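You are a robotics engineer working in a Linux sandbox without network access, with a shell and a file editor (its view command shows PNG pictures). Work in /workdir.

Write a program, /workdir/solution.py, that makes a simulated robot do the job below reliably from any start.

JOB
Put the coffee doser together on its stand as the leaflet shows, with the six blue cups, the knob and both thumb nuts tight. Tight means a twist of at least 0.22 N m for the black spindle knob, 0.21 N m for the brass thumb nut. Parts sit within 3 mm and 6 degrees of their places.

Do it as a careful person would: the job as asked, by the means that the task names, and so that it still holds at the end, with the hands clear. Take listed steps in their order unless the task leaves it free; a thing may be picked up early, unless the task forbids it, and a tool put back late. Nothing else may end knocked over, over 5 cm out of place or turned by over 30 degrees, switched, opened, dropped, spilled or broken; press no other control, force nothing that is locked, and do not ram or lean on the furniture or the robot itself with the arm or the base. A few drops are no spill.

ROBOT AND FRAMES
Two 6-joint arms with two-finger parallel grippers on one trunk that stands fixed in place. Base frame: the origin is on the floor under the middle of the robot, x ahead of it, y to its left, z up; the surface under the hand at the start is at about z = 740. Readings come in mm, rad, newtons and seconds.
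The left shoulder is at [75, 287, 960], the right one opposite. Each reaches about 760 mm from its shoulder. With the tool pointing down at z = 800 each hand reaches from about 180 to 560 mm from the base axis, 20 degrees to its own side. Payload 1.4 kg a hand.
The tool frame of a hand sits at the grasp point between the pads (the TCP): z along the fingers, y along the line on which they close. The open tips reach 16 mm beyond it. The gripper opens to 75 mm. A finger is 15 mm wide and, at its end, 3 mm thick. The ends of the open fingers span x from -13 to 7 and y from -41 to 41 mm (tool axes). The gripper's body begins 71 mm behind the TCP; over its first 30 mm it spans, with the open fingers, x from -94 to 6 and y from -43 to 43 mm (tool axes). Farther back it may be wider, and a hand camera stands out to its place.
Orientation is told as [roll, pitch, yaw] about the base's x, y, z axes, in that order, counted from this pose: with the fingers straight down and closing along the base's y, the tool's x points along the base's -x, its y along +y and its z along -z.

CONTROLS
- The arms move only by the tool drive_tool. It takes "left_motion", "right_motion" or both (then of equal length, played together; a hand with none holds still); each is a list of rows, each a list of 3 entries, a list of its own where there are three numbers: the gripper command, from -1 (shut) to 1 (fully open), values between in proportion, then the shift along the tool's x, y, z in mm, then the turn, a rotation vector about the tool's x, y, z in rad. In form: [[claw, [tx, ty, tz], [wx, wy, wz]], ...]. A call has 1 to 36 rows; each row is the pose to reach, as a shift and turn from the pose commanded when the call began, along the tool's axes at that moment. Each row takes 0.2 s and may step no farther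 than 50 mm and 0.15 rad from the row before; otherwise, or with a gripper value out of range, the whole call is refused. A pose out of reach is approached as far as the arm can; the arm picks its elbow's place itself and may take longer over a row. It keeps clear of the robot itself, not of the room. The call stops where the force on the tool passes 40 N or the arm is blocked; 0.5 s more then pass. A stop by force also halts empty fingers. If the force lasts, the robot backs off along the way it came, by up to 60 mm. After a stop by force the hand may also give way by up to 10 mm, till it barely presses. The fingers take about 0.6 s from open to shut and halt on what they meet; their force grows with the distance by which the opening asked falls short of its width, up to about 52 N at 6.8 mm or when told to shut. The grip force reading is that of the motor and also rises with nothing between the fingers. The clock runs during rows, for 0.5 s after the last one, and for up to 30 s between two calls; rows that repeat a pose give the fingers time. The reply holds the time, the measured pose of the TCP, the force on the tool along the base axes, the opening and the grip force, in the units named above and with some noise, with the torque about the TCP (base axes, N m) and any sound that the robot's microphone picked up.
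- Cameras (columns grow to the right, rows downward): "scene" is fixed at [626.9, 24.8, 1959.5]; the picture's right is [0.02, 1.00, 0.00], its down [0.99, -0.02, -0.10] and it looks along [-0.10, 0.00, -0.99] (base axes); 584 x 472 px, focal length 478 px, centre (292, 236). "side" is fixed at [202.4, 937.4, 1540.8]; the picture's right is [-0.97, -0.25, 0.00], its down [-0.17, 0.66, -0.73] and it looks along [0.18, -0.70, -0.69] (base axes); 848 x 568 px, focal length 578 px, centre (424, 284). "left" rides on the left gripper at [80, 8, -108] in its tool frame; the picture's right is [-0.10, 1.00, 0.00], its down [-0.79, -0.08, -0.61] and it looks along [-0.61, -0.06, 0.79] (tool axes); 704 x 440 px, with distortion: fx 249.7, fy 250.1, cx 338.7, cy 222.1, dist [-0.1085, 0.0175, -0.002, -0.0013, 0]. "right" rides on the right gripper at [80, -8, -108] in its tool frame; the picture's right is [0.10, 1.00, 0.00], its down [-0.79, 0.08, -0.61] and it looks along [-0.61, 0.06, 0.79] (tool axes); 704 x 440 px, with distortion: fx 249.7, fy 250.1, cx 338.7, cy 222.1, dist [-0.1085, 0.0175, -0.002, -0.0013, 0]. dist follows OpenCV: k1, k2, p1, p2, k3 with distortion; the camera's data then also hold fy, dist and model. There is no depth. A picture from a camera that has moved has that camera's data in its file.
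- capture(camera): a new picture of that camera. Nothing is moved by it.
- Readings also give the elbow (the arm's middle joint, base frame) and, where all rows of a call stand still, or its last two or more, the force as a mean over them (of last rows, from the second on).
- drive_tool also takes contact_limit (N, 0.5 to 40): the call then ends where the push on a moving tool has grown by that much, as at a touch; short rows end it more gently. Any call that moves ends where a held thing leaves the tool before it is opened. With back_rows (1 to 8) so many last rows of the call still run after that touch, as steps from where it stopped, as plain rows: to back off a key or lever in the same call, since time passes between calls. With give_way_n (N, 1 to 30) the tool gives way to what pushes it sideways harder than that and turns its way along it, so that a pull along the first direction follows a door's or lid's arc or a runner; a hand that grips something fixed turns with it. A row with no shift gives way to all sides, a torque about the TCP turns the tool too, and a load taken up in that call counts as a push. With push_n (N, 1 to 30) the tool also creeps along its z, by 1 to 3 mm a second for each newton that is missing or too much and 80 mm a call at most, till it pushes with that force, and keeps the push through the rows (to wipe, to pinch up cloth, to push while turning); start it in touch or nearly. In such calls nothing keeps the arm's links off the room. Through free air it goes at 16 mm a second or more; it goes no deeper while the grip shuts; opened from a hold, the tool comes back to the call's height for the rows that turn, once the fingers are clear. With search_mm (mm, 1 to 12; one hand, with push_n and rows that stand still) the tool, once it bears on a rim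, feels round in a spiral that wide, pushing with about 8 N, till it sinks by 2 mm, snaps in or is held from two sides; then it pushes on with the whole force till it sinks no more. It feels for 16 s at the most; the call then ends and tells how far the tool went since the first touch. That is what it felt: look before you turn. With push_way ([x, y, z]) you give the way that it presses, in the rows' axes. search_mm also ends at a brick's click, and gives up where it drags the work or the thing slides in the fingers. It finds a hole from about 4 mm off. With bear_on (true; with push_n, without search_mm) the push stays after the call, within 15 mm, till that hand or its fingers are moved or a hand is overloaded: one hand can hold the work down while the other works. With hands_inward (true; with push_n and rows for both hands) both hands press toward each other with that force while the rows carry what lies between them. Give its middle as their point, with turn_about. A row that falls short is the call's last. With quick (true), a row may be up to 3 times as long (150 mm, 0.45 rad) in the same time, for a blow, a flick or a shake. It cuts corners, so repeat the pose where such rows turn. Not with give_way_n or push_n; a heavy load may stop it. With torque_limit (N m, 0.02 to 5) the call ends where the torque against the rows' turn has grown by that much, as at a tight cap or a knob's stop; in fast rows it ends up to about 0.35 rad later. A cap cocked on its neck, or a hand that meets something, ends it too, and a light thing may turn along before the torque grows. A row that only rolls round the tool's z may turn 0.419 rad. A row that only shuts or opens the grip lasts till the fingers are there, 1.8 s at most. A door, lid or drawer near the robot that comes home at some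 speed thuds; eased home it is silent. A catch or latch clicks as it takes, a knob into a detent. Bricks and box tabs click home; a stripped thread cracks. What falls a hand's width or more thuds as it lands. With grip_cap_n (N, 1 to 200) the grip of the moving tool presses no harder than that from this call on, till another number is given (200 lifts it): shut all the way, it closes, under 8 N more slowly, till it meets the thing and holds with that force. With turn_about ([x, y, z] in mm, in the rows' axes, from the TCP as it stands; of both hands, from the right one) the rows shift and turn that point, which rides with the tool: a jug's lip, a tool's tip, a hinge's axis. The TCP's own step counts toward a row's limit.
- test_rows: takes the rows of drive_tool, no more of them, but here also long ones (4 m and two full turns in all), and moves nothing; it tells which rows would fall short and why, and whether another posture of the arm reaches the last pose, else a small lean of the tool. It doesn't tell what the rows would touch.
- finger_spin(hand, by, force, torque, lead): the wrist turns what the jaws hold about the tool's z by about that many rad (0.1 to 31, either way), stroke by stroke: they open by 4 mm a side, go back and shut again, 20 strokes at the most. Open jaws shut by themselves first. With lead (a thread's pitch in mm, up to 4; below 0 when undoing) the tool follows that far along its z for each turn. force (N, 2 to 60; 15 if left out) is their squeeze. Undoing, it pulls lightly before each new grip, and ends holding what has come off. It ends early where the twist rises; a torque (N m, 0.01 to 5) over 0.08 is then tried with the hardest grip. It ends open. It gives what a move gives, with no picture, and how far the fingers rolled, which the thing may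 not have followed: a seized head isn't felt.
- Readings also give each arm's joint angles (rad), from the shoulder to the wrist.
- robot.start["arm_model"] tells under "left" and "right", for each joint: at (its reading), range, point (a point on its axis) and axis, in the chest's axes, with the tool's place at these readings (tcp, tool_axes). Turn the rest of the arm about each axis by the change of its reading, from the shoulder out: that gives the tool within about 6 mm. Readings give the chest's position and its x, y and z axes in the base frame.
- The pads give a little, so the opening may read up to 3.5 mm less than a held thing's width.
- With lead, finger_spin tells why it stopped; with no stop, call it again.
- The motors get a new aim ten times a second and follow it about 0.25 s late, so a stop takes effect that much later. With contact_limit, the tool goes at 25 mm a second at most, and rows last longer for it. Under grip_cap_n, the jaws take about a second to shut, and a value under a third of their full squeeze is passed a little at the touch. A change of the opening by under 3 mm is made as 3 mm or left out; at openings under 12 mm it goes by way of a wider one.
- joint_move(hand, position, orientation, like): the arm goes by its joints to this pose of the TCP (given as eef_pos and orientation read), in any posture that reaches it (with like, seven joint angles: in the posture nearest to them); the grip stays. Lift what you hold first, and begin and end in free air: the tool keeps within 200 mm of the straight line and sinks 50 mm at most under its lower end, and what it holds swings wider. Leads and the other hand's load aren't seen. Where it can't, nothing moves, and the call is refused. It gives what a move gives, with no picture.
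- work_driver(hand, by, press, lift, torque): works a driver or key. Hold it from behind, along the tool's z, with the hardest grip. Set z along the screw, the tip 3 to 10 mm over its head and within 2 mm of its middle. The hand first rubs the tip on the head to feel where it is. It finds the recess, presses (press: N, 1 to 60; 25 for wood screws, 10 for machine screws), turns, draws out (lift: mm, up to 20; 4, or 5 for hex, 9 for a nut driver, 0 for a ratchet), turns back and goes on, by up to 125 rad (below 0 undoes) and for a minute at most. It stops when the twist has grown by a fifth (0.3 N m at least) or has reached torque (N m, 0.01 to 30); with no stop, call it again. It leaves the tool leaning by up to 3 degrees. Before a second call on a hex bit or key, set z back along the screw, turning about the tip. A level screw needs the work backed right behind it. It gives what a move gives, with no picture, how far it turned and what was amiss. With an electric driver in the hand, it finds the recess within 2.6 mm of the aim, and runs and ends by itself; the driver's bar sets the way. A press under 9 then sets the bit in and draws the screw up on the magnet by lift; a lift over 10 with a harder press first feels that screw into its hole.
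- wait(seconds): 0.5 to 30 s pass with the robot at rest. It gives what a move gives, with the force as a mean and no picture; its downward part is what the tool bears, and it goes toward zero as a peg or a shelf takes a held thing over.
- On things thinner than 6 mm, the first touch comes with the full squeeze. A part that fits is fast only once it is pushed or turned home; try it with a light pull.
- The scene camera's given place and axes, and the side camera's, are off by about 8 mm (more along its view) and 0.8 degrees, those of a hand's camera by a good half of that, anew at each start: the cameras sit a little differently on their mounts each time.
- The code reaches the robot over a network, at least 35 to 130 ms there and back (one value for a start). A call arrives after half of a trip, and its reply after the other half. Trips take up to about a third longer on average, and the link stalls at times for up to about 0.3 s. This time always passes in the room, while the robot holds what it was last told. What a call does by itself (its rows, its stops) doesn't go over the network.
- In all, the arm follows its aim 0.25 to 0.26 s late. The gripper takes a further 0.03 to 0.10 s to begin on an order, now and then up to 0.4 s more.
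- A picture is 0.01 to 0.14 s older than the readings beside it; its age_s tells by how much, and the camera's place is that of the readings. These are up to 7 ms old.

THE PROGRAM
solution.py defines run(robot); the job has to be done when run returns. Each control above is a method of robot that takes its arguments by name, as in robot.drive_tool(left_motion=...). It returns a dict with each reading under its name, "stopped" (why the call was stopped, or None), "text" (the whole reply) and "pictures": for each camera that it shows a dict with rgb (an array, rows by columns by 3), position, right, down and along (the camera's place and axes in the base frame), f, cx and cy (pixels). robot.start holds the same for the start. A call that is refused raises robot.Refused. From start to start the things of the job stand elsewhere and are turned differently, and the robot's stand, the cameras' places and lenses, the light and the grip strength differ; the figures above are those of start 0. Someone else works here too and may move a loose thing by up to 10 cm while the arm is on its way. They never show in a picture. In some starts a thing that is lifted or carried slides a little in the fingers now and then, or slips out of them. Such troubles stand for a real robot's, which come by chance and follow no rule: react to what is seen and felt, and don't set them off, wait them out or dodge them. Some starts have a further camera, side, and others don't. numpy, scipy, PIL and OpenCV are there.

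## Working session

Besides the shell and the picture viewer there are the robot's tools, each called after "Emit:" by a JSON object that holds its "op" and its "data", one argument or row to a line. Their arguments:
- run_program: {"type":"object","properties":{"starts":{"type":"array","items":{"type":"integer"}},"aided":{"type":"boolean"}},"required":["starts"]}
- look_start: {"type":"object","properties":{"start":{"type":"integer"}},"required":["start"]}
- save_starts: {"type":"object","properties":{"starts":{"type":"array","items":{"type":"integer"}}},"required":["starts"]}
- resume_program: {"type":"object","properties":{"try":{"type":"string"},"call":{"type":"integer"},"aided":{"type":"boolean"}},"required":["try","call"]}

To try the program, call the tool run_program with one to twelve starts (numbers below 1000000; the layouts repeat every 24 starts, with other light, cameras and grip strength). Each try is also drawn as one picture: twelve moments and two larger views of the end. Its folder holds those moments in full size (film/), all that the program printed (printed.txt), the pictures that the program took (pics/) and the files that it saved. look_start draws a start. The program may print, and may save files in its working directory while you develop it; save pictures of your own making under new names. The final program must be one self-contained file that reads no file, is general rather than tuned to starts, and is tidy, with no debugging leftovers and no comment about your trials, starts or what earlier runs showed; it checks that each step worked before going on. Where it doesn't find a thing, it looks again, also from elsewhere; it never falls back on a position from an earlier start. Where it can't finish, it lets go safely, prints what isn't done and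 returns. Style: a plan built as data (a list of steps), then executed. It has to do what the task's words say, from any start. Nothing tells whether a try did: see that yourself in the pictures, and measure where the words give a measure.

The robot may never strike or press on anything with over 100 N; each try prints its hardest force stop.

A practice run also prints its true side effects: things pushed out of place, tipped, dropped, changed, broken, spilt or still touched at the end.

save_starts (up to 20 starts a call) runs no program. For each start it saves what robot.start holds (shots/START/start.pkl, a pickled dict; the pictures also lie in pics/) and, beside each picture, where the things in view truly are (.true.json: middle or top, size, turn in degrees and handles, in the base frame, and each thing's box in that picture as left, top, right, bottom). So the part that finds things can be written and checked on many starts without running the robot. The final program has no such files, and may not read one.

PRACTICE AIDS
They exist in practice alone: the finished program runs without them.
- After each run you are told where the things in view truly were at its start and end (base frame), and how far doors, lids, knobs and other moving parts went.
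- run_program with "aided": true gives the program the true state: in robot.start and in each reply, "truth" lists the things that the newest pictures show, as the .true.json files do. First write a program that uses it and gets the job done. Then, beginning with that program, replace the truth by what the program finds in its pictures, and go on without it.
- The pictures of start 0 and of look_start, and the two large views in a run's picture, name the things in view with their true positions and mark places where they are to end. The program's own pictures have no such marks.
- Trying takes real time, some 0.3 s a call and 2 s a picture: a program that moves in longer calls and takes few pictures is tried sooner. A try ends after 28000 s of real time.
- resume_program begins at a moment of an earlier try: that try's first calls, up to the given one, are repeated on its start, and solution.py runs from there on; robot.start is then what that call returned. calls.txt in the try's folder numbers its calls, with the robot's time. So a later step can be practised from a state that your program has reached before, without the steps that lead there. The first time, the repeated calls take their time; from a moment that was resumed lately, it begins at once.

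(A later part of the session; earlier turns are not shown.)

```bash
cd /workdir && cat src/d_vision.py src/e_arm.py
```

```text
# ---------------------------------------------------------------- pictures

def ramp(value, start, end):
    return np.clip((value - start) / (end - start), 0, 1)


class View:
    """A picture with its lens, its pose and whatever of the robot's hand stands in its way."""

    def __init__(self, picture):
        self.rgb = np.asarray(picture['rgb'], np.float32)
        self.height, self.width = self.rgb.shape[:2]
        self.focus = np.array([picture['f'], picture.get('fy', picture['f'])], float)
        self.centre = np.array([picture['cx'], picture['cy']], float)
        self.lens = np.array(picture.get('dist', np.zeros(5)), float)
        axes = np.array([picture['right'], picture['down'], picture['along']], float).T
        self.pose = frame(picture['position'], Rotation.from_matrix(axes).as_matrix())
        self.smooth = cv2.GaussianBlur(self.rgb, (0, 0), 0.7)
        self.gx = cv2.Sobel(self.smooth, cv2.CV_32F, 1, 0, scale=1 / 8)
        self.gy = cv2.Sobel(self.smooth, cv2.CV_32F, 0, 1, scale=1 / 8)
        self.noise = max(float(np.median(np.sqrt((self.gx[::3, ::3] ** 2).mean(2)))), 0.25)
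        self.mount = self.gap = self.table_colour = self.edge_maps = self.colour_maps = None

    def project(self, P):
        """Pixels of points in the camera's frame."""
        z = np.maximum(P[..., 2], 1e-3)
        x, y = np.clip(P[..., 0] / z, -2.6, 2.6), np.clip(P[..., 1] / z, -2.6, 2.6)
        k1, k2, p1, p2, k3 = self.lens
        r2 = x * x + y * y
        k = 1 + r2 * (k1 + r2 * (k2 + r2 * k3))
        u, v = x * k + 2 * p1 * x * y + p2 * (r2 + 2 * x * x), y * k + p1 * (r2 + 2 * y * y) + 2 * p2 * x * y
        return np.stack([u, v], -1) * self.focus + self.centre

    def pixels(self, points):
        return self.project(apply(inv(self.pose), points))

    def inside(self, uv, border=4):
        return ((uv > border) & (uv < np.array([self.width, self.height]) - border)).all(-1)

    def normals(self, points, directions):
        t = unit(self.pixels(points + 0.05 * directions) - self.pixels(points))
        return np.stack([-t[..., 1], t[..., 0]], -1)

    def sees(self, points, things=()):
        """Which points lie in the picture and behind neither the hand nor one of the things."""
        seen, eye = self.inside(self.pixels(points)), origin(self.pose)
        if self.mount is not None:
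            P, lens = apply(self.mount @ inv(self.pose), points), origin(self.mount)
            seen &= (P[:, 2] - lens[2]) > 0.62 * (lens[0] - P[:, 0])
            for finger in finger_frames(self.gap):
                seen[seen] = ~hidden(FINGER, apply(inv(finger), P[seen]), apply(inv(finger), [lens])[0])
        for thing in things:
            seen[seen] = ~thing.hides(points[seen], eye)
        return seen

    def sample(self, image, uv):
        uv = np.atleast_3d(uv).astype(np.float32)
        return cv2.remap(image, uv[..., 0], uv[..., 1], cv2.INTER_LINEAR, borderMode=cv2.BORDER_REPLICATE)

    def match(self, uv, normals, blur):
        """How far along its normal each point lies from the nearest clear edge, and how sure that is."""
        offsets = np.arange(-np.ceil(2.5 * blur), np.ceil(2.5 * blur) + 0.1, 0.5)
        nx, ny = normals[:, None, :1], normals[:, None, 1:]
        at, tangent = uv[:, None] + offsets[:, None] * normals[:, None], np.concatenate([-ny, nx], -1)
        gx, gy = (np.mean([self.sample(g, at + s * tangent) for s in (-1.3, 0, 1.3)], 0) for g in (self.gx, self.gy))
        across, along = (np.sqrt((g ** 2).mean(2)) for g in (gx * nx + gy * ny, gy * nx - gx * ny))
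        before, here, after = across[:, :-2], across[:, 1:-1], across[:, 2:]
        where = offsets[1:-1] + np.clip((before - after) / np.minimum(4 * (before - 2 * here + after), -1e-9), -0.25, 0.25)
        strength = np.maximum(across - along, 0)[:, 1:-1]
        weight = (here >= before) * (here > after) * (strength / (strength + 6 * self.noise)) ** 2
        weight = weight * np.exp(-0.5 * (where / blur) ** 2)
        total = weight.sum(1)
        return (weight * where).sum(1) / (total + 1e-9), total / (total + 0.12)

    def edge_score(self, uv, normals):
        """How much more edge than usual runs across each normal."""
        if self.edge_maps is None:
            maps = []
            for c, s in ring(1, 16)[:8].tolist():
                across, along = (np.sqrt((g ** 2).mean(2)) for g in (self.gx * c + self.gy * s, self.gy * c - self.gx * s))
                strength = np.maximum(across - along, 0)
                strength = cv2.GaussianBlur(strength / (strength + 5 * self.noise), (0, 0), 1.0)
                maps.append(strength - cv2.blur(strength, (15, 15)))
            self.edge_maps = np.array(maps) * 4
        way = np.round(np.arctan2(normals[..., 1], normals[..., 0]) * 8 / np.pi).astype(int) % 8
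        return self.edge_maps[(way, *self.index(uv))]

    def index(self, uv):
        uv = (uv + 0.5).astype(int)
        return np.clip(uv[..., 1], 0, self.height - 1), np.clip(uv[..., 0], 0, self.width - 1)

    def measure_table(self, things=()):
        points = np.array(list(product(range(280, 700, 12), range(-560, 560, 12), [TABLE])))
        return np.median(self.smooth[self.index(self.pixels(points[self.sees(points, things)]))], 0)

    def colour_score(self, colour, uv):
        """How much each pixel looks like that colour; all are told by their difference from the table's."""
        if self.colour_maps is None:
            r, g, b = np.moveaxis(np.log((self.smooth + 6) / (self.table_colour + 6)), 2, 0)
            light, blue, green = (r + g + b) / 3, b - r, g - (r + b) / 2
            plain = ramp(blue, -0.55, -0.4) * ramp(blue, 0.25, 0.1)
            grey = plain * ramp(blue, -0.05, -0.12)
            table = ramp(blue, -0.16, -0.08) * ramp(blue, 0.25, 0.12) * ramp(light, -0.9, -0.6)
            self.colour_maps = dict(
                blue=ramp(blue, 0.1, 0.35), gold=ramp(blue, -0.3, -0.55) * ramp(green, -0.08, 0.02),
                red=ramp(blue, -0.25, -0.5) * ramp(green, -0.08, -0.2), black=plain * ramp(light, -0.25, -0.55),
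                white=grey * ramp(light, -0.15, 0.15), grey=grey * ramp(light, -1.0, -0.6), table=table,
                clear=plain * ramp(light, -0.8, -0.5))
        return self.colour_maps[colour][self.index(uv)]


# ---------------------------------------------------------------- fitting models to a picture

def visible_edges(view, thing, things):
    """Points and directions, in the thing's own frame, of those of its edges that the picture should show.

    With `things` None, nothing hides them."""
    eye = origin(view.pose)
    step = max(1.2, 3 * norm(thing.middle() - eye) / view.focus[0])
    P, T = outline(thing.solids, thing.local([eye])[0], step)
    if things is None:
        return P, T
    seen = view.sees(apply(thing.pose, P), [other for other in things if other is not thing])
    return P[seen], T[seen]


def adjust(view, things, doubts, camera_doubt, blurs=(3, 2, 1.5, 1, 1), others=()):
    """Moves the camera and the things, each as far as its covariance allows, so that their edges meet the picture's.

    Things with no covariance in `doubts` stay, a held thing goes with the camera, and `others` only hide things.
    Returns the share of each thing's edges that was found, and what the picture tells of the camera's pose.
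    """
    free = [thing for thing in things if thing in doubts]
    prior = [np.linalg.inv(c) for c in [camera_doubt] + [doubts[thing] for thing in free]]
    moved, support = np.zeros(6 * len(prior)), {}
    H = np.zeros((len(moved), len(moved)))
    for i, blur in enumerate(blurs):
        if i in (0, len(blurs) - 2):
            edges = {thing: visible_edges(view, thing, [*things, *others]) for thing in things}
        H, b = np.zeros_like(H), np.zeros_like(moved)
        for k, weight in enumerate(prior):
            H[6 * k:6 * k + 6, 6 * k:6 * k + 6], b[6 * k:6 * k + 6] = weight, -weight @ moved[6 * k:6 * k + 6]
        for thing, (P, T) in edges.items():
            if len(P) < 8:
                continue
            W = apply(thing.pose, P)
            uv, normals = view.pixels(W), view.normals(W, T @ thing.pose[:3, :3].T)
            offset, sure = view.match(uv, normals, blur)
            support[thing] = sure.mean()
            g = np.stack([((view.pixels(W + step) - uv) * normals).sum(1) / 0.01 for step in 0.01 * np.eye(3)], 1)
            J = np.zeros((len(P), len(moved)))
            if thing.state != 'held':
                J[:, :6] = -np.c_[g, np.cross(W - origin(view.pose), g)]
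            if thing in doubts:
                k = 6 + 6 * free.index(thing)
                J[:, k:k + 6] = np.c_[g, np.cross(W - origin(thing.pose), g)]
            H += 0.4 * (J.T * sure) @ J
            b += 0.4 * (J.T * sure) @ offset
        step = np.linalg.solve(H, b) * (1.4 if blur > 1.5 else 1.0)
        moved += step
        for k, thing in enumerate(free):
            thing.pose = twisted(thing.pose, step[6 + 6 * k:12 + 6 * k])
        before, view.pose = view.pose, twisted(view.pose, step[:6])
        for thing in things:
            if thing.state == 'held':
                thing.pose = view.pose @ inv(before) @ thing.pose
    return support, np.linalg.inv(np.linalg.inv(H)[:6, :6]) - prior[0]


def lock_on(view, things, pivot, doubt, others=()):
    """Searches the twists about the pivot, within a wide covariance, for the move that brings the things' edges
    onto the picture's."""
    edges = [(thing, *visible_edges(view, thing, [*things, *others])) for thing in things]
    W = np.vstack([apply(thing.pose, P) for thing, P, _ in edges])
    T = np.vstack([T @ thing.pose[:3, :3].T for thing, _, T in edges])
    if len(W) < 8:
        return np.eye(4)
    W, T = W[::len(W) // 300 + 1], T[::len(W) // 300 + 1]
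    normals, random = view.normals(W, T), np.random.default_rng(0)
    scatter, best = np.linalg.cholesky(doubt), np.zeros((1, 6))
    for count, scale in ((5000, 1.1), (60, 0.35), (60, 0.2), (40, 0.1), (40, 0.05)):
        tries = np.vstack([best, (best[:, None] + scale * random.normal(size=(len(best), count, 6)) @ scatter.T).reshape(-1, 6)])
        uv = view.pixels(apply(twisted(pivot, tries) @ inv(pivot), W))
        best = tries[np.argsort(-(view.edge_score(uv, normals) * view.inside(uv)).sum(1))[:25]]
    return twisted(pivot, best[0]) @ inv(pivot)


def find_mount(view, mount):
    """Where the hand's camera sits, from the outline of the open fingers in its picture."""
    lines = [segment(a, b, 1.8) for a, b in ((TIP, KNEE), (KNEE, HEEL), (PAD_FRONT, PAD_BACK), (BLADE, PAD_FRONT))]
    P, T = (np.vstack(a) for a in zip(*lines))
    fingers = finger_frames(view.gap)
    W, T = np.vstack([apply(f, P) for f in fingers]), np.vstack([T @ f[:3, :3].T for f in fingers])
    view.pose = mount
    normals = view.normals(W, T)
    inward = np.repeat([view.pixels(apply(f, [(-5, 7, -30)]))[0] for f in fingers], len(P), 0) - view.pixels(W)
    inward = normals * np.sign((inward * normals).sum(1, keepdims=True))
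    shifts = np.array(list(product(np.arange(-12, 12.1, 1.5), repeat=3)))
    uv, light = view.pixels(W - shifts[:, None]), np.log(view.smooth.mean(2) + 14)
    contrast = np.clip(view.sample(light, uv - 2 * inward) - view.sample(light, uv + 2 * inward), -0.3, 0.5).mean(1)
    view.pose = shift(*shifts[contrast.argmax()]) @ mount
    prior = np.linalg.inv(spread(4, 4, 4, 0.007, 0.007, 0.007))
    for blur in (3, 2, 2, 1.5, 1, 1, 1):
        uv = view.pixels(W)
        offset, sure = view.match(uv, normals, blur)
        moved = view.project(apply(inv(twisted(view.pose, 1e-4 * np.eye(6))), W))
        J = ((moved - uv) * normals).sum(2) / 1e-4
        step = np.linalg.solve((J * sure) @ J.T + prior, (J * sure) @ offset + prior @ between(view.pose, mount))
        view.pose = twisted(view.pose, step)
    return view.pose


# ---------------------------------------------------------------- searching for things

def template(view, thing):
    """The thing's edges, and points inside and just outside its silhouette, along the outer axes."""
    eye, middle = origin(view.pose), thing.middle()
    pixel = norm(middle - eye) / view.focus[0]
    P, T = outline(thing.solids, thing.local([eye])[0], max(2.5 * pixel, thing.size / 7))
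    u = unit(np.cross(middle - eye, [0.6, 0.8, 0.01]))
    v = unit(np.cross(middle - eye, u))
    grid = np.linspace(-1, 1, 21) * (1.15 * thing.size + 4 * pixel)
    plane = (middle + grid[:, None, None] * u + grid[:, None] * v).reshape(-1, 3)
    covered = hidden(thing.solids, thing.local(2 * plane - eye), thing.local([eye])[0]).reshape(21, 21).astype(np.uint8)
    grown = [cv2.dilate(covered, np.ones((n, n), np.uint8)).ravel() > 0 for n in (3, 5)]
    inner, outer = plane[covered.ravel() > 0], plane[grown[1] & ~grown[0]]
    return apply(thing.pose, P), T @ thing.pose[:3, :3].T, inner[::len(inner) // 50 + 1], outer[::len(outer) // 40 + 1]


def likeness(view, thing, shifts, things=None):
    """How well the picture shows the thing at each of these shifts from its pose; hidden points don't count."""
    edges, directions, inner, outer = template(view, thing)
    means, shares = [], []
    for points, colour in ((edges, None), (inner, thing.kind.colour), (outer, 'table')):
        W = points + shifts[:, None]
        uv = view.pixels(W)
        if things is None:
            seen = view.inside(uv)
        else:
            seen = view.sees(W.reshape(-1, 3), things).reshape(W.shape[:2])
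        value = view.colour_score(colour, uv) if colour else view.edge_score(uv, view.normals(edges, directions))
        means.append((value * seen).sum(1) / np.maximum(seen.sum(1), 0.4 * len(points) + 1))
    return means[0] + means[1] * (0.6 + 0.4 * means[2])


def collides(thing, things):
    points = apply(thing.pose, outline(thing.solids, UP * 1e4, 8.0)[0])
    return any(norm(other.middle() - thing.middle()) < other.size + thing.size and other.distance(points).min() < -5
               for other in things) or any(other.name == thing.name and norm(other.middle() - thing.middle()) < 15
                                           for other in things)


def search(view, name, rest, spots, yaws, things, count=1):
    """The best places for such a thing among the spots on the table, as (score, thing), best first.

    `rest` is its pose at the table's origin, and `things` are those that are known to be there."""
    probe, found = Thing(name, rest), []
    spots = np.c_[spots, np.zeros(len(spots))]
    spots = spots[view.inside(view.pixels(spots + probe.middle()), -20)]
    if len(spots) == 0:
        return []
    hints = spots[:, None] + apply(rest, outline(probe.solids, UP * 1e4, probe.size / 2)[0][::4] * [0.7, 0.7, 1])
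    spots = spots[view.colour_score(probe.kind.colour, view.pixels(hints)).mean(1) > 0.3]
    cell = norm(spots.mean(0) + probe.middle() - origin(view.pose)) / 6 if len(spots) else 1
    cells = np.unique(np.round(spots / cell), axis=0, return_inverse=True)[1].ravel()
    for k, yaw in product(np.unique(cells), yaws):
        group = spots[cells == k]
        probe.pose = upright(*group.mean(0), yaw) @ rest
        scores = likeness(view, probe, group - group.mean(0))
        found += [(scores[i], group[i], yaw) for i in np.argsort(-scores)[:40]]
    tried, results = [], []
    for _, spot, yaw in sorted(found, key=lambda f: -f[0]):
        if len(tried) == 2 * count + 5:
            break
        probe = Thing(name, upright(*spot, yaw) @ rest)
        if all(norm(spot - other) > 0.6 * min(probe.size, 40) for other in tried) and not collides(probe, things):
            tried.append(spot)
            results.append((polish(view, probe, things, len(yaws) == 1), probe))
    best = []
    for score, probe in sorted(results, key=lambda r: -r[0]):
        if not collides(probe, things + [other for _, other in best]):
            best.append((score, probe))
    return best[:count]


def polish(view, thing, things, spin):
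    """Fits a thing that lies on the table to the picture, after trying all of its turns if `spin`; gives its score."""
    if spin and thing.name in ('plate', 'rotor', 'disc'):
        poses, scores = thing.pose @ turn(2, np.arange(0, thing.kind.period, 5 * DEG)), []
        adjust(view, [thing], {thing: ON_TABLE}, STILL, (2, 1.5), things)
        poses[:, :3, 3] = origin(thing.pose)
        for thing.pose in poses:
            scores.append(likeness(view, thing, np.zeros((1, 3)))[0])
        thing.pose = poses[np.argmax(scores)]
    adjust(view, [thing], {thing: ON_TABLE}, STILL, (2, 1.5, 1, 1), things)
    return likeness(view, thing, np.zeros((1, 3)), things)[0]


def grid(x0, x1, y0, y1, step):
    return np.array(list(product(np.arange(x0, x1 + 0.1, step), np.arange(y0, y1 + 0.1, step))))


STILL = spread(0, 0, 0, 0, 0, 0)
ON_TABLE = spread(4, 4, 0, 0, 0, 0.08)


# ---------------------------------------------------------------- one arm

OPEN = 75.0
FRICTION = np.array([7.4, 13.0, 8.0, 8.0, 9.2, 7.0]) * 1e-3       # how far each joint trails its command
PLAY = np.array([2.4, 0, 0, 0, 1.2, 0]) * 1e-3                    # how far its reading runs ahead of it
STIFFNESS = np.array([80.0, 80.0, 80.0, 40.0, 10.0, 10.0])        # N m / rad
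MID_POSTURE = np.array([0, 0.7, 1.2, 1.0, 1.57, 0])
# What may differ between read and true pose: the joints' zeros, sag and gain, the tool's seat and the shoulder's.
FLAW_SIZES = np.r_[[0.04] * 6, [0.01] * 6, [0.01] * 6, 3, 3, 3, [0.01] * 3, 15, 15, 4, 0.008, 0.008, 0.02]


class Trouble(Exception):
    """A step went wrong in a way that a new attempt may mend."""


def gravity(side, q, load):
    """The torque that the arm's weight and its load put on each joint."""
    tool, points, axes = chain(side, q)
    centres = [(points[..., k, :] + points[..., k + 1, :]) / 2 for k in (1, 2, 3)]
    centres += [origin(tool) - 110 * tool[..., :3, 2] - 35 * tool[..., :3, 0], origin(tool)]
    torque = 0
    for centre, mass, last in zip(centres, (1.5, 1.0, 0.7, 0.9, load), (1, 2, 3, 5, 5)):
        lever = np.cross(centre[..., None, :] - points, -UP * 9.81e-3 * mass)
        torque = torque + (axes * lever).sum(-1) * (np.arange(6) <= last)
    return torque


def flawed(side, q, load, flaws):
    """The tool's true pose at these readings."""
    zero, sag, gain, seat, base = np.moveaxis(flaws.reshape(flaws.shape[:-1] + (5, 6)), -2, 0)
    tool = chain(side, q + zero + sag * gravity(side, q, load) + gain * (q - MID_POSTURE))[0]
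    mount = shift(*shoulder(side))
    return twisted(mount, base) @ inv(mount) @ tool @ twisted(np.eye(4), seat)


def eased(count):
    """Shares of a way for so many rows, with a soft start and a softer end."""
    u = np.arange(1, count + 1) / count
    return np.clip(u + (np.sin(np.pi * u) * 0.15 - np.sin(2 * np.pi * u) * 0.07), 0, 1)


class Arm:
    """Moves one arm by true poses: it learns how its readings err and makes up for the joints' friction."""

    def __init__(self, robot, hand):
        self.robot, self.hand, self.side = robot, hand, SIDE[hand]
        self.flaws, self.flaw_doubt = np.zeros(30), np.diag(FLAW_SIZES ** 2)
        self.sightings, self.latest = [], None
        self.mount = nominal_mount(self.side)
        self.opening, self.load, self.held, self.hold = OPEN, 0.0, None, None
        self.bias, self.drag = np.zeros(6), np.zeros(6)
        self.aim = self.q = np.delete(robot.start[hand + '_joint angles'], 2)
        self.read(robot.start)

    def read(self, reply):
        q = np.delete(reply[self.hand + '_joint angles'], 2)
        position = origin(chain(self.side, q)[0])
        J = jacobian(self.side, q, position)[:3]
        q = q + np.linalg.solve(J.T @ J + 1.2e5 * np.eye(6), J.T @ (reply[self.hand + '_eef_pos'] - position))
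        pulled = np.abs(self.aim - q) > 0.002
        self.q = np.where(pulled, q - PLAY * np.sign(self.aim - q), np.clip(self.q, q - PLAY, q + PLAY))
        self.gap = reply[self.hand + '_finger_gap']
        self.reply, self.reading = reply, q

    # ---- read and true poses

    def pose_at(self, q):
        T = flawed(self.side, q, self.load, self.flaws)
        if self.latest is None:
            return T
        seen_at, rest = self.latest
        return twisted(T, rest * np.exp(-(norm(q - seen_at)[..., None] / 0.8) ** 2))

    def pose(self):
        return self.pose_at(self.q)

    def joints_for(self, T):
        read = T
        for _ in range(4):
            q = solve_joints(self.side, read)
            read = chain(self.side, q)[0] @ inv(self.pose_at(q)) @ T
        return solve_joints(self.side, read)

    def camera_model(self, q, load):
        """The camera's pose at these readings, and how it changes with each flaw."""
        T = flawed(self.side, q, load, self.flaws) @ self.mount
        nudged = flawed(self.side, q, load, self.flaws + np.diag(FLAW_SIZES * 1e-3)) @ self.mount
        return T, between(T, nudged).T / (FLAW_SIZES * 1e-3)

    def camera_doubt(self):
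        J = self.camera_model(self.q, self.load)[1]
        return J @ self.flaw_doubt @ J.T + spread(0.8, 0.8, 0.8, 0.004, 0.004, 0.004)

    def learn(self, camera, information):
        """Fits the arm's flaws anew, with one more picture that tells where its camera truly is."""
        scatter = spread(0.5, 0.5, 0.5, 0.002, 0.002, 0.002)
        self.sightings.append((self.q, self.load, camera, information @ np.linalg.inv(np.eye(6) + scatter @ information)))
        for _ in range(3 if len(self.sightings) < 8 else 1):
            H, b = np.diag(FLAW_SIZES ** -2.0), -self.flaws / FLAW_SIZES ** 2
            for q, load, seen, weight in self.sightings:
                T, J = self.camera_model(q, load)
                miss = between(T, seen)
                if len(self.sightings) > 7:
                    weight = weight / max(1.0, miss @ weight @ miss / 20)
                H, b = H + J.T @ weight @ J, b + J.T @ weight @ miss
            self.flaw_doubt = np.linalg.inv(H)
            self.flaws = self.flaws + self.flaw_doubt @ b
        self.latest = self.q, between(flawed(self.side, self.q, self.load, self.flaws), camera @ inv(self.mount))

    # ---- moving

    def send(self, aims, openings, **options):
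        """Commands the joints through these angles, a row each."""
        for i in range(0, len(aims), 36):
            rows = inv(chain(self.side, self.aim)[0]) @ chain(self.side, np.array(aims[i:i + 36]))[0]
            motion = [[float(np.clip(2 * opening / OPEN - 1, -1, 1)), twist[:3].tolist(), twist[3:].tolist()]
                      for opening, twist in zip(openings[i:], between(np.eye(4), rows))]
            reply = self.robot.drive_tool(**{self.hand + '_motion': motion}, **options)
            self.aim, self.opening = np.array(aims[i:i + 36][-1]), openings[i:i + 36][-1]
            self.read(reply)
            if self.reply['stopped']:
                self.aim = self.reading
                raise Trouble(f'the {self.hand} arm was stopped: {self.reply["stopped"]}')

    def anchor(self):
        """Commands the present pose outright, so that the command is known again.  Only for free air."""
        self.aim, T = self.q.copy(), chain(self.side, self.q)[0]
        angles = Rotation.from_matrix((T @ DOWN)[:3, :3]).as_euler('xyz')
        self.read(self.robot.joint_move(hand=self.hand, position=origin(T).tolist(), orientation=angles.tolist()))

    def give(self, q, wrench):
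        """How far beyond these angles the joints must be commanded to bear the load and exert the wrench."""
        J = jacobian(self.side, q, origin(chain(self.side, q)[0]))
        wrench = (np.asarray(wrench, float) + np.r_[UP * 9.81 * self.load, 0, 0, 0]) * [1e-3, 1e-3, 1e-3, 1, 1, 1]
        return self.bias + (wrench[..., None, :] @ J)[..., 0, :] / STIFFNESS

    def drive(self, path, openings=None, wrench=None, rest=2, **options):
        """Takes the joints along the path of readings, commanding each ahead by its friction.

        `wrench` is what the tool is to exert; without one it is taken to move through free air."""
        path, start = np.array(path), self.q
        openings = np.broadcast_to(self.opening if openings is None else openings, len(path))
        aims, gaps, before, last = [], [], self.q, self.aim
        for q, give, opening in zip(path, self.give(path, np.zeros(6) if wrench is None else wrench), openings):
            self.drag = np.clip(self.drag + (q - before) / 0.002, -1, 1)
            aim = np.clip(q + give + FRICTION * self.drag, JOINT_LOW, JOINT_HIGH)
            step = between(chain(self.side, last)[0], chain(self.side, aim)[0])
            count = int(max(norm(step[:3]) / 45, norm(step[3:]) / 0.135)) + 1
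            aims += [last + (aim - last) * (k + 1) / count for k in range(count)]
            gaps += [opening] * count
            before, last = q, aim
        self.send(aims + aims[-1:] * rest, gaps + gaps[-1:] * rest, **options)
        DEBUG.drive(self, start, path, wrench)  #dbg
        if wrench is None:
            self.bias = self.bias + 0.3 * np.clip(path[-1] - self.q, -0.02, 0.02) * (np.abs(self.q - start) > 0.01)

    def line(self, goal, speed=20.0, start=None):
        """The path of readings along a straight line, at about `speed` mm a row."""
        start = self.pose() if start is None else start
        way = between(start, goal)
        count = int(max(norm(way[:3]), 300 * norm(way[3:])) / speed) + 2
        return self.joints_for(twisted(start, eased(count)[:, None] * way))

    def settle(self, goal, point, within=0.5, tries=8):
        """Nudges the joints, the wrist's most of all, till a point of the tool is where `goal` has it."""
        target = apply(goal, [point])[0]
        weights = np.array([1, 1, 0.3, 40, 40, 40]) ** 2
        for i in range(tries + 1):
            pose = self.pose()
            at = apply(pose, [point])[0]
            miss = np.r_[target - at, between(pose, goal)[3:]]
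            if i == tries or (norm(miss[:2]) < within and abs(miss[2]) < 3 * within and norm(miss[3:]) < 0.015):
                return norm(miss[:2])
            J = jacobian(self.side, self.q, at)
            best = None
            for moving in ([3], [4], [3, 4], [3, 4, 5], [0, 3, 4, 5], [2, 3, 4, 5], [1, 2, 3, 4, 5], [0, 1, 2, 3, 4, 5]):
                step = np.zeros(6)
                step[moving] = np.linalg.solve((J[:, moving].T * weights) @ J[:, moving], (J[:, moving].T * weights) @ miss)
                cost = weights @ (J @ step - miss) ** 2 + (weights @ (0.002 * J[:, moving]) ** 2).sum()
                if best is None or cost < best[0]:
                    best = cost, step
            step, lag = best[1], self.aim - self.q - self.give(self.q, np.zeros(6))
            way = np.sign(step) * (np.abs(step) > 0.0008)
            aim = np.where(way == 0, self.aim, self.aim + step + way * np.maximum(0.75 * FRICTION - way * lag, 0))
            self.drag = np.where(way == 0, self.drag, way)
            self.send([aim] * 2, [self.opening] * 2)
```

```bash
cd /workdir && cat src/f_bench.py src/g_planner.py src/h_skills.py
```

```text
# ---------------------------------------------------------------- looking at the bench

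WORK_AREA = (150, 860, -620, 690)
SURE = {'stand': 1.4, 'leaflet': 1.0, 'holder': 1.3, 'hopper': 1.5}
DOUBTS = {'loose': spread(3, 3, 0, 0, 0, 0.04), 'placed': spread(0.4, 0.4, 0.3, 0.003, 0.003, 0.02),
          'held': spread(0.8, 0.8, 0.8, 0.015, 0.015, 0.02)}
SLIDE = spread(5, 0.5, 5, 0.01, 0.1, 0.01)


def sure(name):
    """The score from which such a thing counts as seen."""
    return SURE.get(name, 1.9)


class Bench:
    """What is known of the things on the table, and the ways of finding it out."""

    def __init__(self, robot):
        self.robot, self.things, self.table_colours = robot, [], {}
        self.arms = [Arm(robot, hand) for hand in SIDE]
        self.scene_pose = None

    def all(self, name, state=None):
        return [thing for thing in self.things if thing.name == name and state in (None, thing.state)]

    def one(self, name):
        return self.all(name)[0]

    def others(self, thing):
        return [other for other in self.things if other is not thing]

    def picture(self, camera):
        view = View(self.robot.capture(camera=camera)['pictures'][camera])
        view.table_colour = self.table_colours.get(camera)
        return view

    def overview(self):
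        view = self.picture('scene')
        if view.table_colour is None:
            view.table_colour = self.table_colours['scene'] = view.measure_table()
        return view

    def hand_view(self, arm):
        view = self.picture(arm.hand)
        view.mount, view.gap, view.pose = arm.mount, arm.gap, arm.pose() @ arm.mount
        if arm.held:
            arm.held.pose = arm.pose() @ inv(arm.hold)
        return view

    def find(self, view, name, spots, count=1, without=None):
        """Things of this kind that the picture shows on the table, besides the known ones."""
        things = self.others(without)
        rest, yaws = shift(z=TABLE), [0.0]
        if name == 'leaflet':
            rest, yaws = rest @ turn(0, np.pi / 2), np.arange(-12, 13, 3) * DEG
        elif name == 'stand':
            yaws = np.arange(-8, 9, 4) * DEG
        elif name == 'bridge':
            yaws = np.arange(0, 180, 6) * DEG
        found = search(view, name, rest, spots, yaws, things, count)
        for holder in self.all('holder') if name == 'hopper' else ():
            if norm(spots - origin(holder.pose)[:2]).min() < 10:
                hopper = Thing(name, holder.pose @ shift(z=6))
                found = sorted(found + [(polish(view, hopper, things, False) + 0.2, hopper)], key=lambda f: -f[0])
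        print('   find', name, [(round(s, 2), origin(t.pose).round(1).tolist()) for s, t in found])  #dbg
        return [thing for score, thing in found[:count] if score > sure(name)]

    def take_stock(self, view):
        """Looks for whatever is still missing."""
        for name, kind in KINDS.items():
            if len(self.all(name)) < kind.count:
                spots = grid(*WORK_AREA, 7 if name in ('bridge', 'leaflet') else 4)
                self.things += self.find(view, name, spots, kind.count - len(self.all(name)))

    def shows(self, view, thing):
        """Whether the picture shows the thing where it is thought to be; None if too little of it is in sight."""
        things = self.others(thing)
        if len(visible_edges(view, thing, things)[0]) < 0.35 * len(visible_edges(view, thing, None)[0]) + 4:
            return None
        support = adjust(view, [thing], {}, STILL, (1,), things)[0].get(thing, 0)
        return likeness(view, thing, np.zeros((1, 3)), things)[0] + 3 * support > 2.25

    def survey(self):
        """Forgets the loose things that the scene camera misses, and looks for them anew."""
        view = self.overview()
        for thing in [thing for thing in self.things if thing.state == 'loose']:
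            probe = Thing(thing.name, thing.pose)
            if polish(view, probe, self.others(thing), False) < sure(thing.name) - 0.3:
                print('   gone', thing.name, origin(thing.pose))  #dbg
                self.things.remove(thing)
        self.take_stock(view)

    def follow_slide(self, arm, view):
        """Finds the held thing anew if it has slid between the pads."""
        tool, fits = view.pose @ inv(arm.mount), []
        axes = np.kron(np.eye(2), tool[:3, :3])
        arm.held.pose = tool @ inv(arm.hold)
        for move in (np.eye(4), lock_on(view, [arm.held], tool, axes @ SLIDE @ axes.T)):
            probe = Thing(arm.held.name, move @ arm.held.pose)
            support = adjust(view, [probe], {probe: DOUBTS['held']}, STILL, (2, 1.5, 1, 1))[0].get(probe, 0)
            fits.append((support, probe.pose))
        print('   slide', fits[0][0], fits[1][0], between(fits[0][1], fits[1][1]) * [1, 1, 1, 1e3, 1e3, 1e3]) if fits[1][0] > fits[0][0] + 0.03 else 0  #dbg
        if fits[1][0] > fits[0][0] + 0.08:
            arm.held.pose = fits[1][1]

    def look(self, arm, view=None, doubts=None):
        """Takes a picture with the hand's camera and fits to it the hand's pose and those of the things in sight."""
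        view = view or self.hand_view(arm)
        near = [thing for thing in self.things if thing.name not in ('leaflet', 'platform', 'holder')
                and norm(thing.middle() - origin(view.pose)) < 330 + 2 * thing.size]
        doubts = {**{thing: DOUBTS[thing.state] for thing in near if thing.state in DOUBTS}, **(doubts or {})}
        doubts.update({thing: spread(0, 0, 0, 0, 0, 0.05) for thing in near if thing.name == 'spindle'})
        doubt, before = arm.camera_doubt(), {thing: thing.pose for thing in near}
        if doubt[3:, 3:].trace() > 0.02 ** 2:
            view.pose = inv(lock_on(view, [thing for thing in near if thing.state != 'held'], view.pose, doubt)) @ view.pose
        if arm.held:
            self.follow_slide(arm, view)
        predicted = arm.pose() @ arm.mount  #dbg
        view.support, information = adjust(view, near, doubts, doubt, others=[t for t in self.things if t not in near])
        if arm.held:
            arm.hold = inv(arm.held.pose) @ view.pose @ inv(arm.mount)
        for thing in near:
            if thing.state != 'held' and view.support.get(thing, 0) < 0.4:
                thing.pose = before[thing]
        if any(share > 0.4 for thing, share in view.support.items() if thing.state != 'held'):
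            arm.learn(view.pose, information)
        DEBUG.look(self, arm, view, predicted)  #dbg
        return view


# ---------------------------------------------------------------- keeping clear of things

def hand_cloud(arm, opening, step):
    """Points on the hand in its tool frame, and the room that each of them needs."""
    if step not in SURFACES:
        SURFACES[step] = (np.vstack([hull.surface(step) for hull in FINGER]),
                          np.vstack([hull.surface(2.5 * step) for hull in BODY]))
    finger, body = SURFACES[step]
    camera = origin(arm.mount) - 6 * arm.mount[:3, 2]
    stalk = segment(camera, (0, 0, -150), 12)[0]
    points = np.vstack([apply(f, finger) for f in finger_frames(opening)] + [body, stalk, [camera]])
    return points, np.r_[np.tile(3 * ramp(finger[:, 2], -10, -50), 2), [5] * len(body), [11] * len(stalk), 18]


SURFACES = {}


def clearance(arm, q, opening, things, step=4.0, carried=None):
    """How near the arm comes to the table and to each of the things at each of these readings."""
    points, room = hand_cloud(arm, opening, step)
    if carried is not None:
        points, room = np.vstack([points, carried]), np.r_[room, np.zeros(len(carried))]
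    tool = arm.pose_at(q)
    read, joints, _ = chain(arm.side, q)
    shares = np.linspace(0, 1, 4)[:, None]
    links = [joints[:, k, None] + shares * (joints[:, k + 1, None] - joints[:, k, None]) * 0.8 ** (k == 2) for k in (2, 3)]
    points = np.concatenate([apply(tool, points), apply(tool @ inv(read), np.concatenate(links, 1))], 1)
    room = np.r_[room, [45] * 8]
    gaps = [(points[..., 2] - TABLE - room).min(1)]
    for thing in things:
        P, distance = thing.local(points), np.full(points.shape[:2], 60.0)
        near = (P[..., 2] < thing.high + 30 + room) & (norm(P[..., :2]) < thing.reach + 30 + room)
        if near.any():
            distance[near] = np.min([solid.distance(P[near]) for solid in thing.solids], 0) - room[np.nonzero(near)[1]]
        gaps.append(np.minimum(distance.min(1), 30) - (10 if thing.name in ('platform', 'leaflet') else 0))
    return np.array(gaps).T


def within_reach(arm, T):
    """The pose, drawn toward the shoulder as far as the arm needs."""
    inward = unit((shoulder(arm.side) - origin(T)) * [1, 1, 0])
    poses = shift(*(np.arange(0, 400, 4)[:, None] * inward).T) @ T
    fits = joint_margin(arm.joints_for(poses)) > 0.06
    return poses[fits.argmax()]


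def route(arm, goal, things):
    """A path of readings to the goal that passes above all things."""
    start, end, routes = arm.pose(), arm.joints_for(goal), []
    carried = None
    if arm.held:
        carried = apply(inv(arm.hold), outline(arm.held.solids, UP * 1e4, 6.0)[0])
        carried = np.vstack([carried, apply(inv(arm.hold), outline(arm.held.solids, UP * -1e4, 6.0)[0])])
    things = [thing for thing in things if thing is not arm.held]
    hang = 50 if arm.held else 20
    lowest = 0 if norm((origin(goal) - origin(start))[:2]) < 60 else TABLE + 100 + hang
    for height in (lowest, 900, 930, 960, 990, 1020, 1060, 1100):
        tops = [arm.joints_for(within_reach(arm, shift(z=max(height - T[2, 3], 0)) @ T)) if T[2, 3] < height else q
                for T, q in ((start, arm.q), (goal, end))]
        stops = np.array([arm.q, *tops, end])
        ends = between(arm.pose_at(stops[:-1]), arm.pose_at(stops[1:]))
        marks = np.r_[0, np.cumsum(np.maximum(norm(ends[:, :3]), 280 * norm(ends[:, 3:])) + 1e-6)]
        along = marks[-1] * eased(int(marks[-1] / 28) + 3)
        path = np.stack([np.interp(along, marks, joint) for joint in stops.T], 1)
        dense = np.vstack([arm.q, np.stack([(np.vstack([arm.q, path[:-1]]) + path) / 2, path], 1).reshape(-1, 6)])
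        gaps = clearance(arm, dense, max(arm.gap, arm.opening), things, 8.0, carried)
        away = np.r_[0, np.c_[(np.r_[0, along[:-1]] + along) / 2, along].ravel()][:, None]
        wanted = np.minimum(np.minimum(gaps[0] - 2 + 0.2 * away, gaps[-1] - 2 + 0.2 * (marks[-1] - away)), 18)
        routes.append((min((gaps - wanted).min(), 1000 * joint_margin(stops[1:3]).min()), path))
        if routes[-1][0] >= 0:
            break
    lack, path = max(routes, key=lambda r: r[0])
    if lack < 0: print('   route lacks', lack)  #dbg
    if lack < -12:
        raise Trouble(f'the {arm.hand} arm has no free way')
    return path


# ---------------------------------------------------------------- choosing grasps

# width: what the pads meet.  tip: the fingertips' height over the part's foot.  top: where the gripped face ends.
# spots: the places on the part to grip.  mass is in kg.
Grip = namedtuple('Grip', 'width tip top spots mass')
CENTRE = [(0, 0)]
GRIPS = {
    'plate': Grip(26.0, 12.5, 22.0, CENTRE, 0.26),
    'rotor': Grip(37.8, 14.0, 36.0, CENTRE, 0.33),
    'cup': Grip(32.8, 17.0, 36.0, CENTRE, 0.02),
    'disc': Grip(31.4, 9.5, 24.0, CENTRE, 0.26),
    'spacer': Grip(21.2, 20.0, 45.0, CENTRE, 0.02),
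    'knob': Grip(39.0, 7.0, 21.0, CENTRE, 0.03),
    'bridge': Grip(46.2, 2.5, 12.0, [(x, 0) for x in (-60, -30, 0, 30, 60)], 0.3),
    'nut': Grip(27.6, 3.5, 15.0, CENTRE, 0.05),
    'hopper': Grip(2.5, 68.0, 84.0, [(0, 39.0), (0, -39.0)], 0.05),
    'lid': Grip(22.4, 15.0, 31.0, CENTRE, 0.05),
}
LEANS = np.array([8, 16, 23, 30, 35, 40, 45, 50, 55, 60]) * DEG
YAWS = np.arange(36) * 10 * DEG
Grasp = namedtuple('Grasp', 'cost arm hold goal')


def holds_of(name):
    """The tool's poses in the part's frame, by lean, spot and yaw."""
    grip, poses = GRIPS[name], []
    for lean in LEANS:
        R = pointing(0, lean)
        lowest = apply(R, [PAD_BACK, TIP])[:, 2].min()
        ahead = apply(R, [(-1, 0, 14.6 - (grip.top - grip.tip) / 2)])[0, 0]
        poses.append([turn(2, YAWS) @ shift(x - ahead, y, grip.tip - lowest) @ R for x, y in grip.spots])
    return np.array(poses)


def grasp_costs(arm, name, pose, things, rise):
    """What each hold costs with the part at this pose: infinite where it is out of reach or hits something."""
    holds, grip = holds_of(name), GRIPS[name]
    q = arm.joints_for(pose @ holds)
    margin = np.minimum(joint_margin(q), joint_margin(arm.joints_for(shift(z=rise) @ pose @ holds)))
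    if name == 'bridge':
        margin[..., np.arange(36) % 18 > 0] = -1
    costs, fits = np.full(margin.shape, np.inf), margin > 0.03
    if fits.any():
        near = [thing for thing in things if norm(thing.middle() - origin(pose)) < thing.size + 300]
        gaps = clearance(arm, q[fits], grip.width + 8, near)
        itself = clearance(arm, q[fits], grip.width + 8, [Thing(name, pose)])[:, 1] if name != 'hopper' else 1
        crowding = 4 * np.exp(-gaps[:, 1:] / 3).sum(1) + 2 * np.exp(-gaps[:, 0] / 3)
        cost = crowding + 3 * np.exp(-margin[fits] / 0.12) + 0.6 * q[fits][:, 5] ** 2 + 0.6 * (q[fits][:, 4] - 1.57) ** 2
        costs[fits] = np.where((gaps.min(1) > 1) & (itself > 0), cost, np.inf)
    return costs + ((LEANS[:, None, None] - 20 * DEG) / (25 * DEG)) ** 2 / 2


def best_grasp(arm, name, at_start, at_goal, goal):
    """The cheapest hold that serves at both ends; the part may end in any of its like turns."""
    period = KINDS[name].period
    turns = np.arange(0, 36, int(round(period / YAWS[1])) or 1)
    total = np.array([at_start + np.roll(at_goal, -k, -1) for k in turns])
    k, *index = np.unravel_index(total.argmin(), total.shape)
    return Grasp(total.min(), arm, holds_of(name)[tuple(index)], goal @ turn(2, YAWS[turns[k]]))


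# ---------------------------------------------------------------- getting ready

def parking_pose(arm):
    yaw = arm.side * 83 * DEG
    return shift(*shoulder(arm.side)) @ turn(2, yaw) @ shift(260, 0, 70) @ pointing(0, 12 * DEG)


def park(bench, arm):
    if norm(origin(arm.pose()) - origin(parking_pose(arm))) > 40:
        arm.drive(route(arm, parking_pose(arm), bench.things))


def travel(bench, arm, goal):
    for other in bench.arms:
        if other is not arm:
            park(bench, other)
    arm.drive(route(arm, goal, bench.things))


def calibrate(bench, arm):
    """Looks at the stand from several postures, to learn where the camera sits and how the arm's readings err."""
    stand, mounts = origin(bench.one('stand').pose), []
    towards = np.arctan2(*(stand - shoulder(arm.side))[1::-1])
    for i, (ahead, aside, height, yaw, lean) in enumerate([
            (-30, 0, 250, 0, 12), (-40, 90, 200, -35, 30), (-130, 0, 150, 0, 35), (-40, -90, 200, 35, 30),
            (-150, -120, 130, 50, 8), (-150, 120, 130, -50, 8), (20, 0, 190, 0, 42)]):
        pose = upright(*stand, towards) @ shift(ahead, aside, height) @ pointing(yaw * DEG, lean * DEG)
        travel(bench, arm, within_reach(arm, pose))
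        view = bench.hand_view(arm)
        if i == 0:
            arm.mount = view.mount = find_mount(view, arm.mount)
            view.pose = arm.pose() @ arm.mount
            print('   mount', between(nominal_mount(arm.side), arm.mount) * [1, 1, 1, 1e3, 1e3, 1e3])  #dbg
        bench.look(arm, view)
        if i == 0:
            bench.table_colours[arm.hand] = view.measure_table(bench.things)


def prepare(bench):
    bench.things.append(Thing('platform', np.eye(4)))
    for arm in bench.arms:
        park(bench, arm)
        arm.anchor()
    bench.take_stock(bench.overview())
    bench.things.append(Thing('spindle', bench.one('stand').pose))
    for arm in bench.arms[::-1]:
        calibrate(bench, arm)
    bench.one('platform').pose = shift(*np.mean([arm.flaws[24:26] for arm in bench.arms], 0))
```

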